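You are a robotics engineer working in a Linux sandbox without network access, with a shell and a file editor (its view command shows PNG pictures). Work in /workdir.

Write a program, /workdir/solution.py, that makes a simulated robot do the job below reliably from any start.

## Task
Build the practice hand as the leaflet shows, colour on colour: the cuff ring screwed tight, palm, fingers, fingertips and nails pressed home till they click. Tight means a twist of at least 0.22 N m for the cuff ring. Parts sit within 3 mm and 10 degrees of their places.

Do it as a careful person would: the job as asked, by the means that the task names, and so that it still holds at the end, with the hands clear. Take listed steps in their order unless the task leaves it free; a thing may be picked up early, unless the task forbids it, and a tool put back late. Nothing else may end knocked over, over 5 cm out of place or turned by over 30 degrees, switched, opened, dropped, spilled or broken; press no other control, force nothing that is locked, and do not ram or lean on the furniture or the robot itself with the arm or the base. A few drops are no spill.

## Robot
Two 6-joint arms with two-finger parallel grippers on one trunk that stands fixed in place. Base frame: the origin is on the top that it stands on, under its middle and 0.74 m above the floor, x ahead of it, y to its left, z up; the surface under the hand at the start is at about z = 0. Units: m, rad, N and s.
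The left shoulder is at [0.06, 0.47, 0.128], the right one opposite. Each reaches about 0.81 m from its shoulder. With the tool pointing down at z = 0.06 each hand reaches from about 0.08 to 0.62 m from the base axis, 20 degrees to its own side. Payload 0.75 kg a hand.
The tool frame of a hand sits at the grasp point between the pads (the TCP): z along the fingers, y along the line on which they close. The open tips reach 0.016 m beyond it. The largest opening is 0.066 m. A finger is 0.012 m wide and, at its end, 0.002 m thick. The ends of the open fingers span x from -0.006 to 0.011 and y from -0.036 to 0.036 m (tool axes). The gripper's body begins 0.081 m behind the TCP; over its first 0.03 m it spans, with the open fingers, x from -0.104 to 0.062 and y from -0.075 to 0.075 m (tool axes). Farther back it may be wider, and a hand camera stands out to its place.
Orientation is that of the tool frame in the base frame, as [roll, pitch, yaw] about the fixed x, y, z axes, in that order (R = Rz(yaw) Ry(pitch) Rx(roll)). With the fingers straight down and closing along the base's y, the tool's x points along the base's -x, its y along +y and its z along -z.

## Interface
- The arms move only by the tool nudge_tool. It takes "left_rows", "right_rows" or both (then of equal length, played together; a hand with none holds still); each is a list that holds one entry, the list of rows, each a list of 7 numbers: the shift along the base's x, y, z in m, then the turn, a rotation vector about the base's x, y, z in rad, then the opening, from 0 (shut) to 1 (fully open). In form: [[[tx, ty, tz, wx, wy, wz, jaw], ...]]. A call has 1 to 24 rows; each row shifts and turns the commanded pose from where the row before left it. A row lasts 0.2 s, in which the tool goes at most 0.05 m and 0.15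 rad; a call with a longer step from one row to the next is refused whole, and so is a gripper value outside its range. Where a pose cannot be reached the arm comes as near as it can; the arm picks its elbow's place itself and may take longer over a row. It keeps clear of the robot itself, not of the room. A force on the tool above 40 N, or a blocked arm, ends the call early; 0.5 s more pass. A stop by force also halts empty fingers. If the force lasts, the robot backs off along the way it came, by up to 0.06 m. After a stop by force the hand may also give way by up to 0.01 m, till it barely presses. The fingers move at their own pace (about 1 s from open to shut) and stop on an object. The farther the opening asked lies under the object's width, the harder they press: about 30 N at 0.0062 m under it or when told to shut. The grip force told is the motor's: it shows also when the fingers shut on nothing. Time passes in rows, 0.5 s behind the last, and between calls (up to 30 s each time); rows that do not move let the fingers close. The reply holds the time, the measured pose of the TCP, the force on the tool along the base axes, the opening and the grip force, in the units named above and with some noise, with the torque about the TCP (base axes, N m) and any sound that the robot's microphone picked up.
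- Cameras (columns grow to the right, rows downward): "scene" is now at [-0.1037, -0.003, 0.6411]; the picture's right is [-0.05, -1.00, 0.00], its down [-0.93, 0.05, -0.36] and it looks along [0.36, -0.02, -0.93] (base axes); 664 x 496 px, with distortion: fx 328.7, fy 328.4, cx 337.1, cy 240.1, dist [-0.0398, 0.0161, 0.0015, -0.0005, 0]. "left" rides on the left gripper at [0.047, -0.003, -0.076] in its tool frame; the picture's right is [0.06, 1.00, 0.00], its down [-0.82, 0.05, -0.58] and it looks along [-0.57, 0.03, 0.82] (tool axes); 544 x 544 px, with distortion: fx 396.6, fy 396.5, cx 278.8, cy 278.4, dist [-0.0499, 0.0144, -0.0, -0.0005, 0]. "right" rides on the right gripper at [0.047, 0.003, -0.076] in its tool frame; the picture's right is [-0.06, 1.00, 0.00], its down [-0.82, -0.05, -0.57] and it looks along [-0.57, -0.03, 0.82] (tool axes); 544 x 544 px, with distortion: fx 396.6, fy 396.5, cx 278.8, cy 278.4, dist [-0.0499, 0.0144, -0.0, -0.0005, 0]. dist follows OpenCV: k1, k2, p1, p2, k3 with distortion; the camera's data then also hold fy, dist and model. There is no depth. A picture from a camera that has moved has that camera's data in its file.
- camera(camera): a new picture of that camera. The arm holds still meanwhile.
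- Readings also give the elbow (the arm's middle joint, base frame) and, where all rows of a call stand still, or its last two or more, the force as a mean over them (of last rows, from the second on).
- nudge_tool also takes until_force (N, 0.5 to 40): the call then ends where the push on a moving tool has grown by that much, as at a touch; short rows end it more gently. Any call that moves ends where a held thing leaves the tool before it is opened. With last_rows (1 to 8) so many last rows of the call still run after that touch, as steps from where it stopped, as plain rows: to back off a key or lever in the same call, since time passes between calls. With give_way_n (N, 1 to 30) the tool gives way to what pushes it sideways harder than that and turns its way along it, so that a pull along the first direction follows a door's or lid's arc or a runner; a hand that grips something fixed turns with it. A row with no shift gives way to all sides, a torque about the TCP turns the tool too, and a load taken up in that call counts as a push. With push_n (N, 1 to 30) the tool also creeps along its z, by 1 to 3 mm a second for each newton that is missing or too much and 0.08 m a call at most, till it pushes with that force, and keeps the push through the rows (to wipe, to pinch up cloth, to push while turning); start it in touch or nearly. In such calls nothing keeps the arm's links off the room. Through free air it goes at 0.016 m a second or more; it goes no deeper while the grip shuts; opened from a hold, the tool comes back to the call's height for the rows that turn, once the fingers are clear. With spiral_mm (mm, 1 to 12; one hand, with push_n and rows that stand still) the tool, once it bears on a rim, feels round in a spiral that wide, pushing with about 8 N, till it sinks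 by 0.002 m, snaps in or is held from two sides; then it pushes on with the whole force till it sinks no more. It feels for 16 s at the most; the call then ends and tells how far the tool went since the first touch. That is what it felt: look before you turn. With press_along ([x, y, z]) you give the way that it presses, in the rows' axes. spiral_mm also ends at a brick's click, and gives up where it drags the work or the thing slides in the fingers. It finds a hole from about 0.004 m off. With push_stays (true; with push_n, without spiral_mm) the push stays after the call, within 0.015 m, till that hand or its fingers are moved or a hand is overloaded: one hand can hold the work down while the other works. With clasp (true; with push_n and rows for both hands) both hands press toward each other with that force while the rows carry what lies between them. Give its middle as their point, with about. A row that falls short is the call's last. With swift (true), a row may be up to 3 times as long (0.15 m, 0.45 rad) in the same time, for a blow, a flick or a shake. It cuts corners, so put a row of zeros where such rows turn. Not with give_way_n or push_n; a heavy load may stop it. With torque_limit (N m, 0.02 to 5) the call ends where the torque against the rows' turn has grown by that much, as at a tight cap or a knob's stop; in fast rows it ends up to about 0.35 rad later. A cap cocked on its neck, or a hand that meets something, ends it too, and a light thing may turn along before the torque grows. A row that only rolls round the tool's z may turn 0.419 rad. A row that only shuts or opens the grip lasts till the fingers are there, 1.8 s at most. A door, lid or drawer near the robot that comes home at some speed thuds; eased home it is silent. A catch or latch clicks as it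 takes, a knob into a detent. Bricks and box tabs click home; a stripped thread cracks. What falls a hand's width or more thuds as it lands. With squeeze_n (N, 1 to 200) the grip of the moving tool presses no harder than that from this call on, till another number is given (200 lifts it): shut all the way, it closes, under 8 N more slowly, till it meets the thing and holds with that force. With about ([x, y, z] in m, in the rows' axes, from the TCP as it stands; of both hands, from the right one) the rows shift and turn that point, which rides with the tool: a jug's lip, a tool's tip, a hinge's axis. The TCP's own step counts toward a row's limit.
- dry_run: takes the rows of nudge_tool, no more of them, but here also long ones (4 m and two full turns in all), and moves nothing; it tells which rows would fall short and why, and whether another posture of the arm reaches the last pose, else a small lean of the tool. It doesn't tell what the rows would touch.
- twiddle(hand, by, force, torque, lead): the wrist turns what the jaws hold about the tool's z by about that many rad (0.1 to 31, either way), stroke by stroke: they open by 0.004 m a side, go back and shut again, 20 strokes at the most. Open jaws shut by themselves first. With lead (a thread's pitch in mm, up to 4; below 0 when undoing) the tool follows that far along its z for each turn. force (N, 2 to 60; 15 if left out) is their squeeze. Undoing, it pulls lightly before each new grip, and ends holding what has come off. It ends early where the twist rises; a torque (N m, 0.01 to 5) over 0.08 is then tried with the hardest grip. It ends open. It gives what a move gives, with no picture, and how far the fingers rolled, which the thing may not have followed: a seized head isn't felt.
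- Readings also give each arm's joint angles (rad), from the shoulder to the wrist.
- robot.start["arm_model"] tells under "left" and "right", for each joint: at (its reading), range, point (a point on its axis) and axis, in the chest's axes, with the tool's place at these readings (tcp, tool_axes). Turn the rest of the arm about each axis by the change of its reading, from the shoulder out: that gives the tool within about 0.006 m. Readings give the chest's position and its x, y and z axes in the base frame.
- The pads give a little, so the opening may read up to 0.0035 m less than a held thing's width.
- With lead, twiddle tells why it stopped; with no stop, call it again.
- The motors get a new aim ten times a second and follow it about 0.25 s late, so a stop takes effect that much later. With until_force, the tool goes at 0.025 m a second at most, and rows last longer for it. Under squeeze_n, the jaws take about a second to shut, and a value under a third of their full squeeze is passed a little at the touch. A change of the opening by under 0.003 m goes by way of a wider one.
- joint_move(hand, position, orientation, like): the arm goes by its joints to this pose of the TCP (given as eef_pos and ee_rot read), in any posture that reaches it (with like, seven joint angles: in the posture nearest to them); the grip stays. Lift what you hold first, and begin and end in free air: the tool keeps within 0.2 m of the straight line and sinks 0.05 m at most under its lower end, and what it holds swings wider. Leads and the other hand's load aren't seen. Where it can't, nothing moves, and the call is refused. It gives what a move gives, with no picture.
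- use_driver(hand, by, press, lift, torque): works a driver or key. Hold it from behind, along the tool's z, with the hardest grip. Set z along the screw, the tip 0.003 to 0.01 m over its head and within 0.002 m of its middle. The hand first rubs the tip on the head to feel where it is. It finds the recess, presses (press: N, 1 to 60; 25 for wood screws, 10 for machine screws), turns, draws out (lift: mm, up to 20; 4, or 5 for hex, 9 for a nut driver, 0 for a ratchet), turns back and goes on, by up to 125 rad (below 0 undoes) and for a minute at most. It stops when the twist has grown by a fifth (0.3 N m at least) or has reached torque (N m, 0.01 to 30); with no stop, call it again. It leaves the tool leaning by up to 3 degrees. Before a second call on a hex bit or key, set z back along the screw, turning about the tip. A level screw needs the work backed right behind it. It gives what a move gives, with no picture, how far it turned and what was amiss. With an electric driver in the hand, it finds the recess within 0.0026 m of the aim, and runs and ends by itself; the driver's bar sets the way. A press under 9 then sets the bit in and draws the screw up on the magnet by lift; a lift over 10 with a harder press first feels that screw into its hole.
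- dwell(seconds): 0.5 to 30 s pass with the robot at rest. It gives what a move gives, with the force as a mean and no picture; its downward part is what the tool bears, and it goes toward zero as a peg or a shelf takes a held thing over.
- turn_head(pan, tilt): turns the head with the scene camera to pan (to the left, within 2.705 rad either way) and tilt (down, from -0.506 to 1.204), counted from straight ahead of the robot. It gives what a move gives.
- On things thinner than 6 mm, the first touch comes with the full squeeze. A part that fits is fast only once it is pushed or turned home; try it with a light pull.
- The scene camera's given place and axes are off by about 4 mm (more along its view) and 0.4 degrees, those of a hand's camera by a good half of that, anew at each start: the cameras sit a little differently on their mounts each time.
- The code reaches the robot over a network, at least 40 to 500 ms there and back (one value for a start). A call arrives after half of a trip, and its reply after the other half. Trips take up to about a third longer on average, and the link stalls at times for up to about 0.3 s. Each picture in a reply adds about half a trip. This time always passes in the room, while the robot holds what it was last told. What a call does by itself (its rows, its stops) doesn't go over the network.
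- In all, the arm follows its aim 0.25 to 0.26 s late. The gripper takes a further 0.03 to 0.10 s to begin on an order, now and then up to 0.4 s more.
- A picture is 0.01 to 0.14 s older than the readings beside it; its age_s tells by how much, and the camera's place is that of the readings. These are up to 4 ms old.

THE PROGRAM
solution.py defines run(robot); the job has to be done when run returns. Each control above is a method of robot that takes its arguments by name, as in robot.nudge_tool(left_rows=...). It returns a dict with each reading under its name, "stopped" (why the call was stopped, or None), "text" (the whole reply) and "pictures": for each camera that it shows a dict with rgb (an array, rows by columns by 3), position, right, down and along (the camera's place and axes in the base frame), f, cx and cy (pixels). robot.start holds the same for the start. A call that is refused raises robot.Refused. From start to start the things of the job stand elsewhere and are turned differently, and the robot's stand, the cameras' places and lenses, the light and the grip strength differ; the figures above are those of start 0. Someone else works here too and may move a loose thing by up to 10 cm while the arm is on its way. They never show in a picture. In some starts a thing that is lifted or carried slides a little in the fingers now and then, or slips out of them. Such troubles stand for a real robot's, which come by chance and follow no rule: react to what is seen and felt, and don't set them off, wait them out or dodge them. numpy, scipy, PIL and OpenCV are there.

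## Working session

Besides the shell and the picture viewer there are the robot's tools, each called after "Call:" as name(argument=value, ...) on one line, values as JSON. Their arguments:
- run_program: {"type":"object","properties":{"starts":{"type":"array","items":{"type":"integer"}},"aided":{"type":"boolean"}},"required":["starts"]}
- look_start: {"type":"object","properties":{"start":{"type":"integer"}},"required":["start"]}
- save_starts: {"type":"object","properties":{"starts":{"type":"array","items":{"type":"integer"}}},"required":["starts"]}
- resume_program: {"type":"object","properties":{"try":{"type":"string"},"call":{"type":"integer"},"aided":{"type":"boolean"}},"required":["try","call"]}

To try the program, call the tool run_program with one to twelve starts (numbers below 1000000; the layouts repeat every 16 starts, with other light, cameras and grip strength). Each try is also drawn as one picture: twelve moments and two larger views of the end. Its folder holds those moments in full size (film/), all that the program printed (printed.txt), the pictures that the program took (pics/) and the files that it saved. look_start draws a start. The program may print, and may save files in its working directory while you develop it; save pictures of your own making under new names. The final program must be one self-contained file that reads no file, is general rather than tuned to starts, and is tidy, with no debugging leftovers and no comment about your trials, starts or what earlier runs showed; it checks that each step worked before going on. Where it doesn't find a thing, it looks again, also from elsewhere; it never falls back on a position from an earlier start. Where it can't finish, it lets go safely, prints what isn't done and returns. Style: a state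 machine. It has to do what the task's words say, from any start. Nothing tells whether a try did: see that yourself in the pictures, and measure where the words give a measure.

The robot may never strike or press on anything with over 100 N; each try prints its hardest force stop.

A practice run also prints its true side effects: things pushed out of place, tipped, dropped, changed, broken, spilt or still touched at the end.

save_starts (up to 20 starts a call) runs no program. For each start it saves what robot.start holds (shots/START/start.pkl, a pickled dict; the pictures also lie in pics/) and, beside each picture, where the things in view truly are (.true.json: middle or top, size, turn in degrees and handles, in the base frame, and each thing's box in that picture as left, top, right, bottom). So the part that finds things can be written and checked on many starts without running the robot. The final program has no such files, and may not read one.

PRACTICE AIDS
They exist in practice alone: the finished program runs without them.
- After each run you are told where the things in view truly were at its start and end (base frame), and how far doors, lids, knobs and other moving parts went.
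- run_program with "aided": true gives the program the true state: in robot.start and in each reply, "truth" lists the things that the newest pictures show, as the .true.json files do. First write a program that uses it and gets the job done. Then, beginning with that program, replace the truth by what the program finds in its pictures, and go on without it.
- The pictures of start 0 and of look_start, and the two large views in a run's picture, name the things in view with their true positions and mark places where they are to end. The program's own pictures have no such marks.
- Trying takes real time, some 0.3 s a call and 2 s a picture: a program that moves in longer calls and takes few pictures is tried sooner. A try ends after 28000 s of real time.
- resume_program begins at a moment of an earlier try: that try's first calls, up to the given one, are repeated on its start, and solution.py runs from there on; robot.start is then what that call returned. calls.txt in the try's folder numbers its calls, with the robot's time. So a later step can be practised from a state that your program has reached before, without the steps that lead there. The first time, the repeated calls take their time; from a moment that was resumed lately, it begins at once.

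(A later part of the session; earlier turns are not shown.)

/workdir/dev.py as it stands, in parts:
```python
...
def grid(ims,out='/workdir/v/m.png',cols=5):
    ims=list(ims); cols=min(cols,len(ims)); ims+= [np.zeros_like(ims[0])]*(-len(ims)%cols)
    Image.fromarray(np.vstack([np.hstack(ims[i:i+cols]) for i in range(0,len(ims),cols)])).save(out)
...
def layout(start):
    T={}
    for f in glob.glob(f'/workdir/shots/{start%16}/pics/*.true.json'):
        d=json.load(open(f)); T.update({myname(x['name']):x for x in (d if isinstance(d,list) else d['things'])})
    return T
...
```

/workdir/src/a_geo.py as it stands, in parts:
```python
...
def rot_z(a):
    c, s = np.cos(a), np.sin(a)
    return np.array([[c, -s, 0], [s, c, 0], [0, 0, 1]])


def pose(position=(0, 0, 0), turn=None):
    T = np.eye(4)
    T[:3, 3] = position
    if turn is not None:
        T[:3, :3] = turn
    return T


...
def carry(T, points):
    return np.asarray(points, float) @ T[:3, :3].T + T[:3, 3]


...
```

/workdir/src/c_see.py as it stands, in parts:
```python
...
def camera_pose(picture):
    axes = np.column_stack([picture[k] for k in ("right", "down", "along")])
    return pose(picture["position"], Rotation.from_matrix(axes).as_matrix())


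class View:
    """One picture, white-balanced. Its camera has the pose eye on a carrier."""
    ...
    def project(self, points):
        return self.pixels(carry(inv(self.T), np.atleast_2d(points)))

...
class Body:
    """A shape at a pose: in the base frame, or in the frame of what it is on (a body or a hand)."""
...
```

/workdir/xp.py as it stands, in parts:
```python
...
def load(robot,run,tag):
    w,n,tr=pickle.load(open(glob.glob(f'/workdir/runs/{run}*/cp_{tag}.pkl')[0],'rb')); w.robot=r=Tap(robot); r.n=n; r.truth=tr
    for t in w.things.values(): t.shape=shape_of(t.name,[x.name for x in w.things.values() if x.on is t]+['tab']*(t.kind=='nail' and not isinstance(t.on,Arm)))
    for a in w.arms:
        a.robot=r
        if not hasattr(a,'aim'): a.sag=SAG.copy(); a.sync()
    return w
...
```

View /workdir/v/m.png

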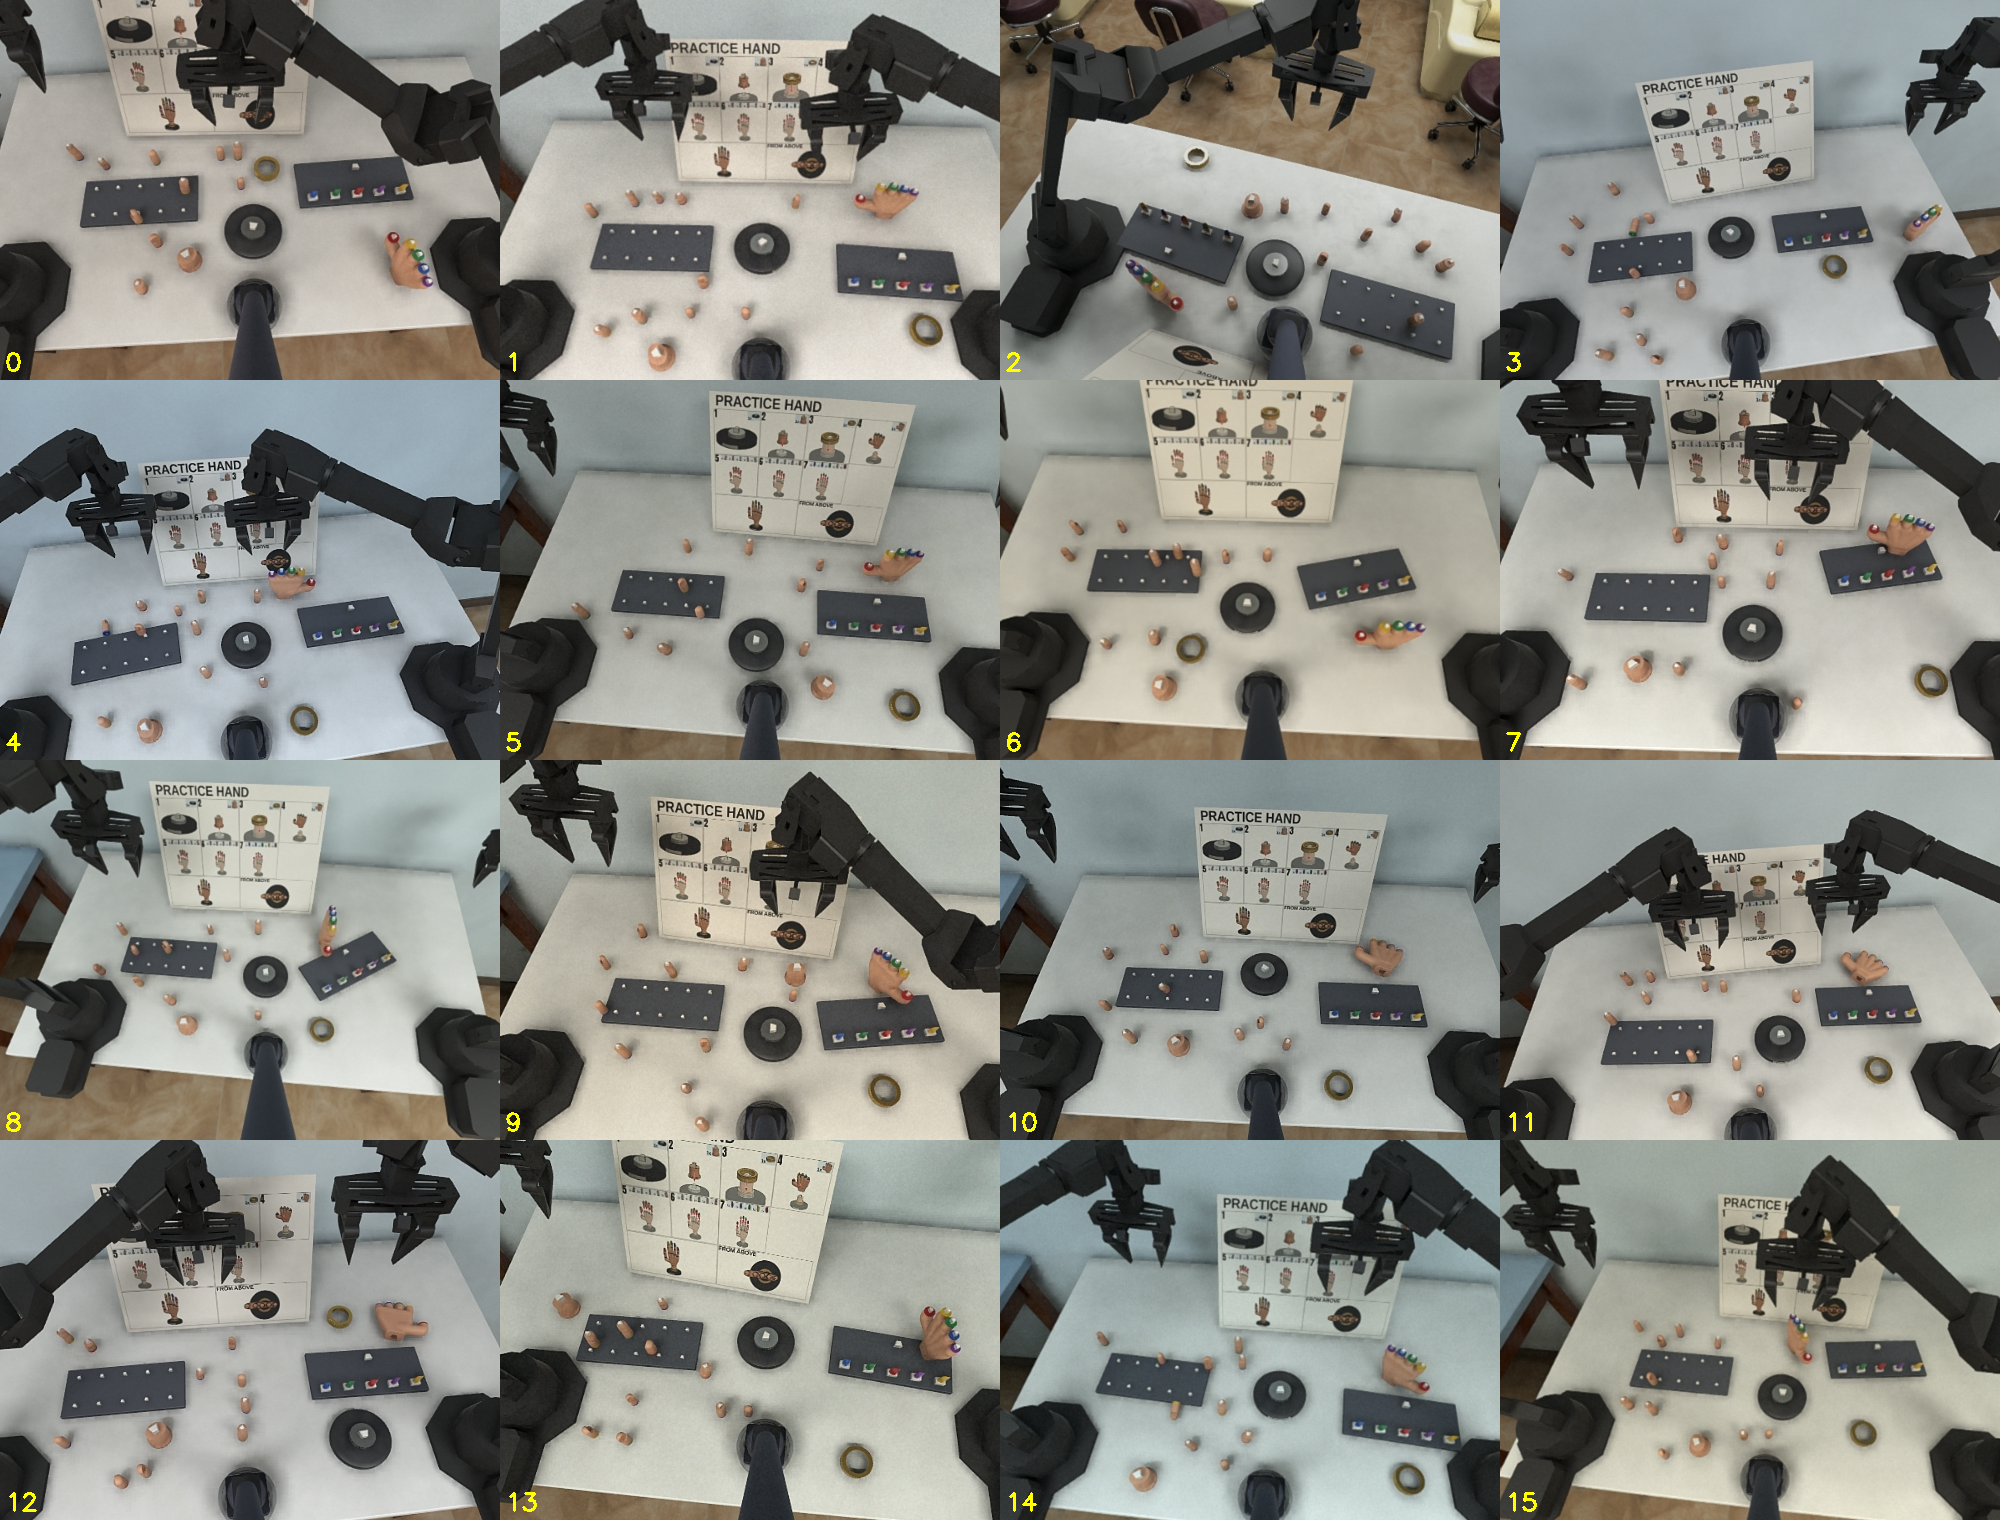

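```bash
cd /workdir && cat > t.py <<'E'
from dev import *
for s in range(16):
    T=layout(s); l=T.get('leaflet'); print(s,len(T),l and (l['centre'],l['size'],l['yaw'],l['tilt'],l['foot_top_z']),[(n,t['centre'],t['tilt'],t['foot_top_z']) for n,t in T.items() if t['tilt']>3 and n!='leaflet'])
ims=[]
for s in (5,6,13):
    p=pickle.load(open(f'shots/{s}/start.pkl','rb'))['pictures']['scene']; v=View(p,Body(None,np.eye(4)),camera_pose(p)); l=layout(s)['leaflet']
    T=pose(np.r_[l['centre'][:2],0],rot_z(l['yaw']*DEG))
    u,z=np.meshgrid(np.arange(-.22,.22,.001),np.arange(.3,-.03,-.001))
    P=carry(T,np.c_[u.ravel(),(z.ravel()-.135)*np.tan(12*DEG),z.ravel()])
    ims.append(cv2.remap(np.clip(v.rgb,0,255).astype(np.uint8),v.project(P).reshape(*u.shape,2).astype(np.float32),None,cv2.INTER_CUBIC))
grid(ims)
E
python3 t.py
```

```text
0 16 None []
1 16 None []
2 16 None []
3 16 None [('green finger', [0.339, 0.259, 0.009], 91, [-0.003, 0.021])]
4 16 None [('blue tip', [0.323, 0.316, 0.008], 90, [-0.002, 0.018])]
5 16 None []
6 16 None []
7 16 None []
8 16 None []
9 16 None []
10 16 None [('palm', [0.367, -0.291, 0.013], 95, [-0.01, 0.037])]
11 16 None [('palm', [0.406, -0.345, 0.013], 95, [-0.01, 0.037])]
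12 16 None [('palm', [0.362, -0.392, 0.014], 93, [-0.005, 0.034])]
13 16 None []
14 16 None [('yellow tip', [0.165, 0.212, 0.008], 90, [-0.002, 0.018])]
15 16 None []Traceback (most recent call last):
  File "/workdir/t.py", line 6, in <module>
    p=pickle.load(open(f'shots/{s}/start.pkl','rb'))['pictures']['scene']; v=View(p,Body(None,np.eye(4)),camera_pose(p)); l=layout(s)['leaflet']
                                                                                                                            ~~~~~~~~~^^^^^^^^^^^
KeyError: 'leaflet'
```

```bash
cd /workdir; ls -la . src; wc -l src/*.py dev.py xp.py
```

```text
.:
total 120
drwxr-xr-x 10 agent agent  4096 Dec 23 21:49 .
drwxr-xr-x 22 root  root   4096 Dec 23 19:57 ..
drwxr-xr-x  2 agent agent  4096 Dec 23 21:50 __pycache__
-rw-r--r--  1 agent agent   956 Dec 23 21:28 an.py
-rw-r--r--  1 agent agent 23378 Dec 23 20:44 ba.pkl
-rw-r--r--  1 agent agent  3074 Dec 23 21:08 dev.py
-rw-r--r--  1 agent agent  2143 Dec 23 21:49 dim.json
-rw-r--r--  1 agent agent  1525 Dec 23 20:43 dim0.py
-rw-r--r--  1 agent agent  6431 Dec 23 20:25 lib0.py
-rw-r--r--  1 agent agent  1346 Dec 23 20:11 lv.py
-rw-r--r--  1 agent agent  1005 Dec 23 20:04 mont.py
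drwxr-xr-x  2 agent agent  4096 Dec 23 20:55 old
drwxr-xr-x  2 agent agent  4096 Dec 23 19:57 pics
drwxr-xr-x 23 agent agent  4096 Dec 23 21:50 runs
drwxr-xr-x 18 agent agent  4096 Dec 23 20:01 shots
-rw-r--r--  1 agent agent   560 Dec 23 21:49 solution.py
drwxr-xr-x  2 agent agent  4096 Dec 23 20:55 src
drwxr-xr-x  3 agent agent  4096 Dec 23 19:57 start0
-rw-r--r--  1 agent agent   774 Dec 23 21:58 t.py
drwxr-xr-x  2 agent agent  4096 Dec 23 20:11 v
-rw-r--r--  1 agent agent  8694 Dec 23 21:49 xp.py

src:
total 60
drwxr-xr-x  2 agent agent  4096 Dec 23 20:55 .
drwxr-xr-x 10 agent agent  4096 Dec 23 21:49 ..
-rw-r--r--  1 agent agent  1623 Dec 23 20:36 a_geo.py
-rw-r--r--  1 agent agent  9607 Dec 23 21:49 b_shape.py
-rw-r--r--  1 agent agent 14495 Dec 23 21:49 c_see.py
-rw-r--r--  1 agent agent  9814 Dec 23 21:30 d_arm.py
-rw-r--r--  1 agent agent  6920 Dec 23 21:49 e_world.py
   82 src/a_geo.py
  223 src/b_shape.py
  296 src/c_see.py
  228 src/d_arm.py
  151 src/e_world.py
   51 dev.py
  149 xp.py
 1180 total
```

```bash
cd /workdir; cat src/a_geo.py src/b_shape.py; cat dim.json
```

```text
import numpy as np
import cv2
from scipy.spatial.transform import Rotation

MM = 0.001
DEG = np.pi / 180
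UP = np.array([0.0, 0.0, 1.0])


# ---------------------------------------------------------------- geometry

def rot(vector):
    return cv2.Rodrigues(np.asarray(vector, float))[0]


def rotvec(matrix):
    return Rotation.from_matrix(matrix).as_rotvec()


def rot_x(a):
    c, s = np.cos(a), np.sin(a)
    return np.array([[1, 0, 0], [0, c, -s], [0, s, c]])


def rot_y(a):
    c, s = np.cos(a), np.sin(a)
    return np.array([[c, 0, s], [0, 1, 0], [-s, 0, c]])


def rot_z(a):
    c, s = np.cos(a), np.sin(a)
    return np.array([[c, -s, 0], [s, c, 0], [0, 0, 1]])


def pose(position=(0, 0, 0), turn=None):
    T = np.eye(4)
    T[:3, 3] = position
    if turn is not None:
        T[:3, :3] = turn
    return T


def inv(T):
    return pose(-T[:3, :3].T @ T[:3, 3], T[:3, :3].T)


def carry(T, points):
    return np.asarray(points, float) @ T[:3, :3].T + T[:3, 3]


def shifted(T, by):
    return pose(T[:3, 3] + by, T[:3, :3])


def nudged(T, step):
    """T shifted by step[:3] and turned by step[3:] about its own origin."""
    return pose(T[:3, 3] + step[:3], rot(step[3:]) @ T[:3, :3])


def gap(A, B):
    """The step that takes B to A."""
    return np.r_[A[:3, 3] - B[:3, 3], rotvec(A[:3, :3] @ B[:3, :3].T)]


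def norm(v):
    return np.linalg.norm(v, axis=-1)


def wrap(a):
    return (a + np.pi) % (2 * np.pi) - np.pi


def heading(v):
    return np.arctan2(v[1], v[0])


def level(a):
    return np.array([np.cos(a), np.sin(a), 0.0])


def tilt_of(T):
    return np.arccos(np.clip(T[2, 2], -1, 1))
# ---------------------------------------------------------------- shapes of the parts (mm)
# A part's frame: origin under its socket, z up, the thumb toward -x, the nails toward -y.

ANY, SKIN, WHITE, DARK, METAL, HOLE, RED, YELLOW, GREEN, BLUE, PURPLE, GOLD, JAW = range(13)
COLOURS = ("red", "yellow", "green", "blue", "purple")
PAINT = dict(zip(COLOURS, (RED, YELLOW, GREEN, BLUE, PURPLE)))


class Shape:
    """A stack of convex slabs and flat faces. Pieces of one surface have no edge between them."""

    def __init__(self):
        self.chunks, self.pieces, self.count, self.surfaces = [], [], 0, 0

    def surface(self):
        self.surfaces += 1
        return self.surfaces

    def add(self, points, stuff, surface=None, normal=(0, 0, 0), height=None, trust=1.0):
        points = np.asarray(points, float) * MM
        height = points[:, 2].mean() if height is None else height * MM
        self.chunks.append(points)
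        self.pieces.append((self.count, self.count + len(points), stuff,
                            surface or self.surface(), height, trust, *normal))
        self.count += len(points)

    def loft(self, rings, stuff, cap=None, trust=1.0):
        surface = self.surface()
        for low, high in zip(rings, rings[1:]):
            self.add(np.r_[low, high], stuff, surface, trust=trust)
        if cap is not None:
            self.add(rings[-1], cap, normal=UP, trust=trust)

    def prism(self, rings, stuff, trust=1.0):
        """A loft of few corners (counterclockwise), with an edge round every face."""
        for low, high in zip(rings, rings[1:]):
            for a in range(len(low)):
                quad = np.array([low[a - 1], low[a], high[a], high[a - 1]])
                self.add(quad, stuff, normal=np.cross(quad[1] - quad[0], quad[3] - quad[0]),
                         height=rings[-1][0, 2], trust=trust)
        self.add(rings[-1], stuff, normal=UP, trust=trust)

    def peg(self, x, y, z, size):
        wide, narrow, deep, high, bevel = size
        self.prism([key(x, y, z, wide, narrow, deep), key(x, y, z + high - bevel, wide, narrow, deep),
                    key(x, y, z + high, wide - 2.4 * bevel, narrow - 1.6 * bevel, deep - 2 * bevel)], WHITE)

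    def socket(self, rim, stuff, size):
        self.add(rim, stuff, normal=-UP)
        self.add(key(0, 0, -0.02, size[0] + 2, size[1] + 1.6, size[2] + 1.6), ANY, normal=-UP, trust=0.5)

    def done(self):
        self.points = np.concatenate(self.chunks)
        table = np.array(self.pieces, float)
        self.start, self.end, self.stuff, self.surface_of = table[:, :4].T.astype(int)
        self.height, self.trust, self.normal = table[:, 4], table[:, 5], table[:, 6:]
        self.low, self.high = self.points.min(0), self.points.max(0)
        self.middle = (self.low + self.high) / 2
        return self


def oval(z, rx, ry=None, x=0.0, y=0.0, corners=40):
    a = np.arange(corners) * 2 * np.pi / corners
    swell = 1 + (np.pi / corners) ** 2 / 3
    ry = rx if ry is None else ry
    return np.c_[x + swell * rx * np.cos(a), y + swell * ry * np.sin(a), np.full(corners, z)]


def key(x, y, z, wide, narrow, deep):
    return np.array([[x - wide / 2, y - deep / 2, z], [x + wide / 2, y - deep / 2, z],
                     [x + narrow / 2, y + deep / 2, z], [x - narrow / 2, y + deep / 2, z]])


def box(x, y, z, wide, deep):
    return key(x, y, z, wide, wide, deep)


def base_shape(covered):
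    radius, high, boss, top = DIM["base"]
    s = Shape()
    s.loft([oval(0, radius, corners=90), oval(high, radius, corners=90)], DARK, DARK)
    s.loft([oval(high, boss), oval(top, boss)], ANY, trust=0.1)
    s.add(oval(top, boss, corners=60), METAL, normal=UP)
    if "wrist" not in covered:
        s.peg(0, 0, top, DIM["base peg"])
    return s.done()


def wrist_shape(covered):
    flange, thick, rx0, ry0, rx1, ry1, rx2, ry2, top = DIM["wrist"]
    s = Shape()
    s.loft([oval(0, flange), oval(thick, flange)], SKIN, SKIN)
    s.socket(oval(0, flange), SKIN, DIM["base peg"])
    at = np.linspace(0, 1, 7)
    rx, ry = (np.polyval(np.polyfit([0, 0.5, 1], r, 2), at) for r in ((rx0, rx1, rx2), (ry0, ry1, ry2)))
    s.loft([oval(thick + (top - thick) * t, a, b) for t, a, b in zip(at, rx, ry)], SKIN, SKIN)
    if not covered:
        s.peg(0, 0, top, DIM["wrist peg"])
    return s.done()


def ring_shape(covered):
    grip, grip_high, outer, inner, high = DIM["ring"]
    s = Shape()
    s.loft([oval(0, grip, corners=60), oval(grip_high, grip, corners=60),
            oval(high, outer, corners=60)], GOLD, GOLD)
    s.add(oval(high + 0.02, inner, corners=60), ANY, normal=UP)
    return s.done()


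def palm_shape(covered):
    s = Shape()
    for limb in ("palm body", "palm thumb"):
        rings = [oval(z, (x1 - x0) / 2, ry, (x0 + x1) / 2, y) for z, x0, x1, ry, y in DIM[limb]]
        s.loft(rings, SKIN, trust=0.05)
        if limb == "palm body":
            s.socket(rings[0], SKIN, DIM["wrist peg"])
    for colour in COLOURS:
        x, z, radius = DIM[colour + " stub"]
        band = z - DIM["band"][0]
        s.loft([oval(band - d, radius, x=x) for d in (8, 4, 0)], SKIN, trust=0.1)
        s.loft([oval(band, radius, x=x), oval(z, radius, x=x)], PAINT[colour], PAINT[colour])
        if colour + " finger" not in covered:
            s.peg(x, 0, z, DIM["peg"])
    return s.done()


def finger_shape(colour, covered):
    foot, head, bend, top = DIM[colour + " finger"]
    band = DIM["band"][1]
    s = Shape()
    s.loft([oval(0, foot), oval(band, foot)], PAINT[colour])
    s.socket(oval(0, foot), PAINT[colour], DIM["peg"])
    rings = [oval(band, foot)]
    for t, wide, share, deep in DIM["finger profile"]:
        radius = foot + (head - foot) * t
        rings.append(oval(band + (top - band) * t, radius * wide, radius * deep, bend * share))
    s.loft(rings + [oval(top, head, x=bend)], SKIN, SKIN)
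    if not covered:
        s.peg(bend, 0, top, DIM["peg"])
    return s.done()


def tip_shape(colour, covered):
    foot, radius, shelf, top, cut, slot = DIM[colour + " tip"]
    band = DIM["band"][1]
    dome, belly, slot_wide, slot_deep = DIM["tip"]
    s = Shape()
    s.loft([oval(0, foot), oval(band, foot)], PAINT[colour])
    s.socket(oval(0, foot), PAINT[colour], DIM["peg"])
    rings = [oval(band + (shelf - band) * t, foot + (radius - foot) * t + belly * 4 * t * (1 - t))
             for t in np.linspace(0, 1, 6)]
    surface, flat = s.surface(), s.surface()
    for low, high in zip(rings, rings[1:]):
        s.add(np.r_[low, high], SKIN, surface)
    s.add(rings[-1], SKIN, normal=UP)
    if not covered:
        s.add(box(0, -slot, shelf + 0.02, slot_wide, slot_deep), HOLE, normal=UP)
    neck = top - dome * radius
    steps = [(shelf, radius), ((shelf + neck) / 2, radius)]
    steps += [(neck + dome * radius * np.sin(a), radius * np.cos(a)) for a in np.arange(0, 85, 12) * DEG]
    rings = [np.maximum(oval(z, r), [-99, -cut, 0]) for z, r in steps]
    chords = [box(0, -cut, z, 2 * np.sqrt(max(r * r - cut * cut, 0)), 0) for z, r in steps]
    for k in range(len(steps) - 1):
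        s.add(np.r_[rings[k], rings[k + 1], chords[k], chords[k + 1]], SKIN, surface)
        if k < 8:
            s.add(np.r_[chords[k], chords[k + 1]], SKIN, flat, normal=(0, -1, 0),
                  height=(steps[k][0] + steps[k + 1][0]) / 2 + 0.01)
    return s.done()


def nail_shape(colour, covered):
    """Its origin is the middle of the tab's root."""
    wide, front = DIM[colour + " nail"]
    back, backing, backing_wide, tab_wide, tab_deep, tab_long, curve = DIM["nail"]
    s = Shape()
    if not covered:
        s.prism([box(0, 0, -tab_long, tab_wide, tab_deep), box(0, 0, 0, tab_wide, tab_deep)], SKIN)

    def arc(z, half, y):
        x = np.linspace(-1, 1, 9) * half
        return np.c_[x, y - front + x * x / (curve * wide), np.full(9, z)]

    arcs = [arc(z, share * wide / 2, y) for z, share, y in DIM["nail profile"]]
    shell, skin = s.surface(), s.surface()
    half = backing_wide * wide / 2
    for k, (low, high) in enumerate(zip(arcs, arcs[1:])):
        z0, z1 = low[0, 2], high[0, 2]
        s.add(np.r_[low, high, low + (0, 0.8, 0), high + (0, 0.8, 0)], PAINT[colour], shell, height=(z0 + z1) / 2)
        if k < 3:
            block = np.concatenate([box(0, back - 0.5, z, 2 * half, 1) for z in (z0, backing if k == 2 else z1)])
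            for side in (-1, 1):
                s.add(block, SKIN, skin, normal=(0, side, 0), height=(z0 + z1) / 2 + 0.01 * side, trust=0.5)
    s.add(np.r_[arc(backing, half - 0.5, 1.0), box(0, back - 0.5, backing, 2 * half, 1)], SKIN, normal=(0, 1, 0.1),
          height=14, trust=0.2)
    return s.done()


def board_shape(nails):
    long, wide, high = DIM["board"]
    s = Shape()
    s.prism([box(0, 0, 0, long, wide), box(0, 0, high, long, wide)], DARK, trust=0.4)
    if nails:
        pitch, row, block_wide, block_deep, top, peg_row = DIM["nail board"]
        for k in range(-2, 3):
            s.prism([box(k * pitch, row, z, block_wide, block_deep) for z in (high, top)], WHITE)
        s.peg(0, peg_row, high, DIM["palm peg"])
    else:
        pitch, row = DIM["finger board"]
        for k in range(-2, 3):
            for y in (-row, row):
                s.peg(k * pitch, y, high, DIM["board peg"])
    return s.done()


def jaws_shape(width):
    """Both gripper fingers in the tool's frame."""
    s = Shape()
    for side in (-1, 1):
        rings = [np.array([[x, side * (width / MM / 2 + y), z] for x in (x0, x1) for y in (inner, outer)])
                 for z, x0, x1, inner, outer in DIM["jaw"]]
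        s.loft(rings, JAW)
    return s.done()
{"base": [59.8, 13, 24.6, 26], "base peg": [16.8, 10.5, 12, 12, 1.5], "wrist": [24.3, 4, 19.9, 18.5, 19.6, 16.4, 20, 15.8, 36], "wrist peg": [16.8, 10.5, 12, 13, 1.5], "ring": [28.8, 11, 28.4, 21.1, 15], "peg": [8.4, 5.25, 6, 9, 1.2], "band": [3, 4], "palm body": [[0.0, -19.8, 19.2, 16.1, 0], [15.0, -23.2, 23.3, 16.2, 0], [30.0, -32.4, 33.9, 15.1, 0], [50.0, -39.8, 42.0, 13.8, 0], [70.0, -41.3, 46.3, 12.9, 0], [82.0, -40.1, 46.1, 11.0, 0]], "palm thumb": [[20.0, -45.0, -20.0, 7.9, 0], [28.0, -65.3, -20.0, 13.4, 0], [36.0, -71.0, -35.0, 10.8, 0], [42.0, -72.0, -49.9, 10.4, 0]], "red stub": [-64.5, 50, 11.1], "yellow stub": [-33, 96, 9.8], "green stub": [-9, 100, 10.1], "blue stub": [15, 96, 9.5], "purple stub": [37.5, 88, 8.9], "finger profile": [[0.1, 1.03, -0.0, 1.001], [0.2, 1.03, -0.01, 1.001], [0.3, 1.02, 0.03, 0.991], [0.4, 1.0, 0.12, 0.972], [0.45, 0.98, 0.25, 0.953], [0.5, 0.96, 0.38, 0.933], [0.6, 1.01, 0.58, 0.982], [0.7, 1.03, 0.79, 1.001], [0.8, 1.02, 0.95, 0.991], [0.9, 1.01, 1.0, 0.982]], "red finger": [10.93, 10.31, -5, 28], "yellow finger": [9.41, 8.92, -4, 40], "green finger": [9.72, 9.23, -1, 45], "blue finger": [9.16, 8.69, 2, 42], "purple finger": [8.51, 8.13, 5, 31], "tip": [0.92, 0.32, 7.16, 1.85], "red tip": [10.3, 9.95, 21, 36, 3.1, 4.7], "yellow tip": [8.94, 8.57, 25, 40, 2.6, 4.3], "green tip": [9.17, 8.79, 28, 43, 2.8, 4.4], "blue tip": [8.63, 8.29, 26, 41, 2.6, 4.4], "purple tip": [8.07, 7.73, 21, 36, 2.4, 4.0], "nail": [2.02, 9.53, 0.96, 6.0, 2.0, 6.0, 0.94], "nail profile": [[0.0, 0.67, 0.6], [2.0, 0.86, 0.12], [4.5, 1.01, 0.02], [9.0, 1.04, -0.04], [13.0, 1.02, -0.03], [17.0, 0.98, -0.03], [22.0, 0.88, 0.01], [26.0, 0.72, -0.05], [28.5, 0.48, -0.1], [29.01, 0.2, 0.09]], "red nail": [16.5, 5.0],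 "yellow nail": [14.4, 3.9], "green nail": [14.9, 4.3], "blue nail": [13.8, 3.8], "purple nail": [13.2, 3.7], "board": [249.6, 109.2, 10], "nail board": [48, -35.9, 19.7, 13.8, 18, 18], "finger board": [48, 32], "jaw": [[15.6, -2.6, 7.3, 0, 1.8], [-10, -11.7, 12.5, 2.5, 12.8], [-50, -26.1, 21, 6.6, 29.6]], "board peg": [7.3, 4.5, 5.1, 6.2, -0.1], "palm peg": [15.5, 9.8, 11.0, 10.0, 0.5]}
```

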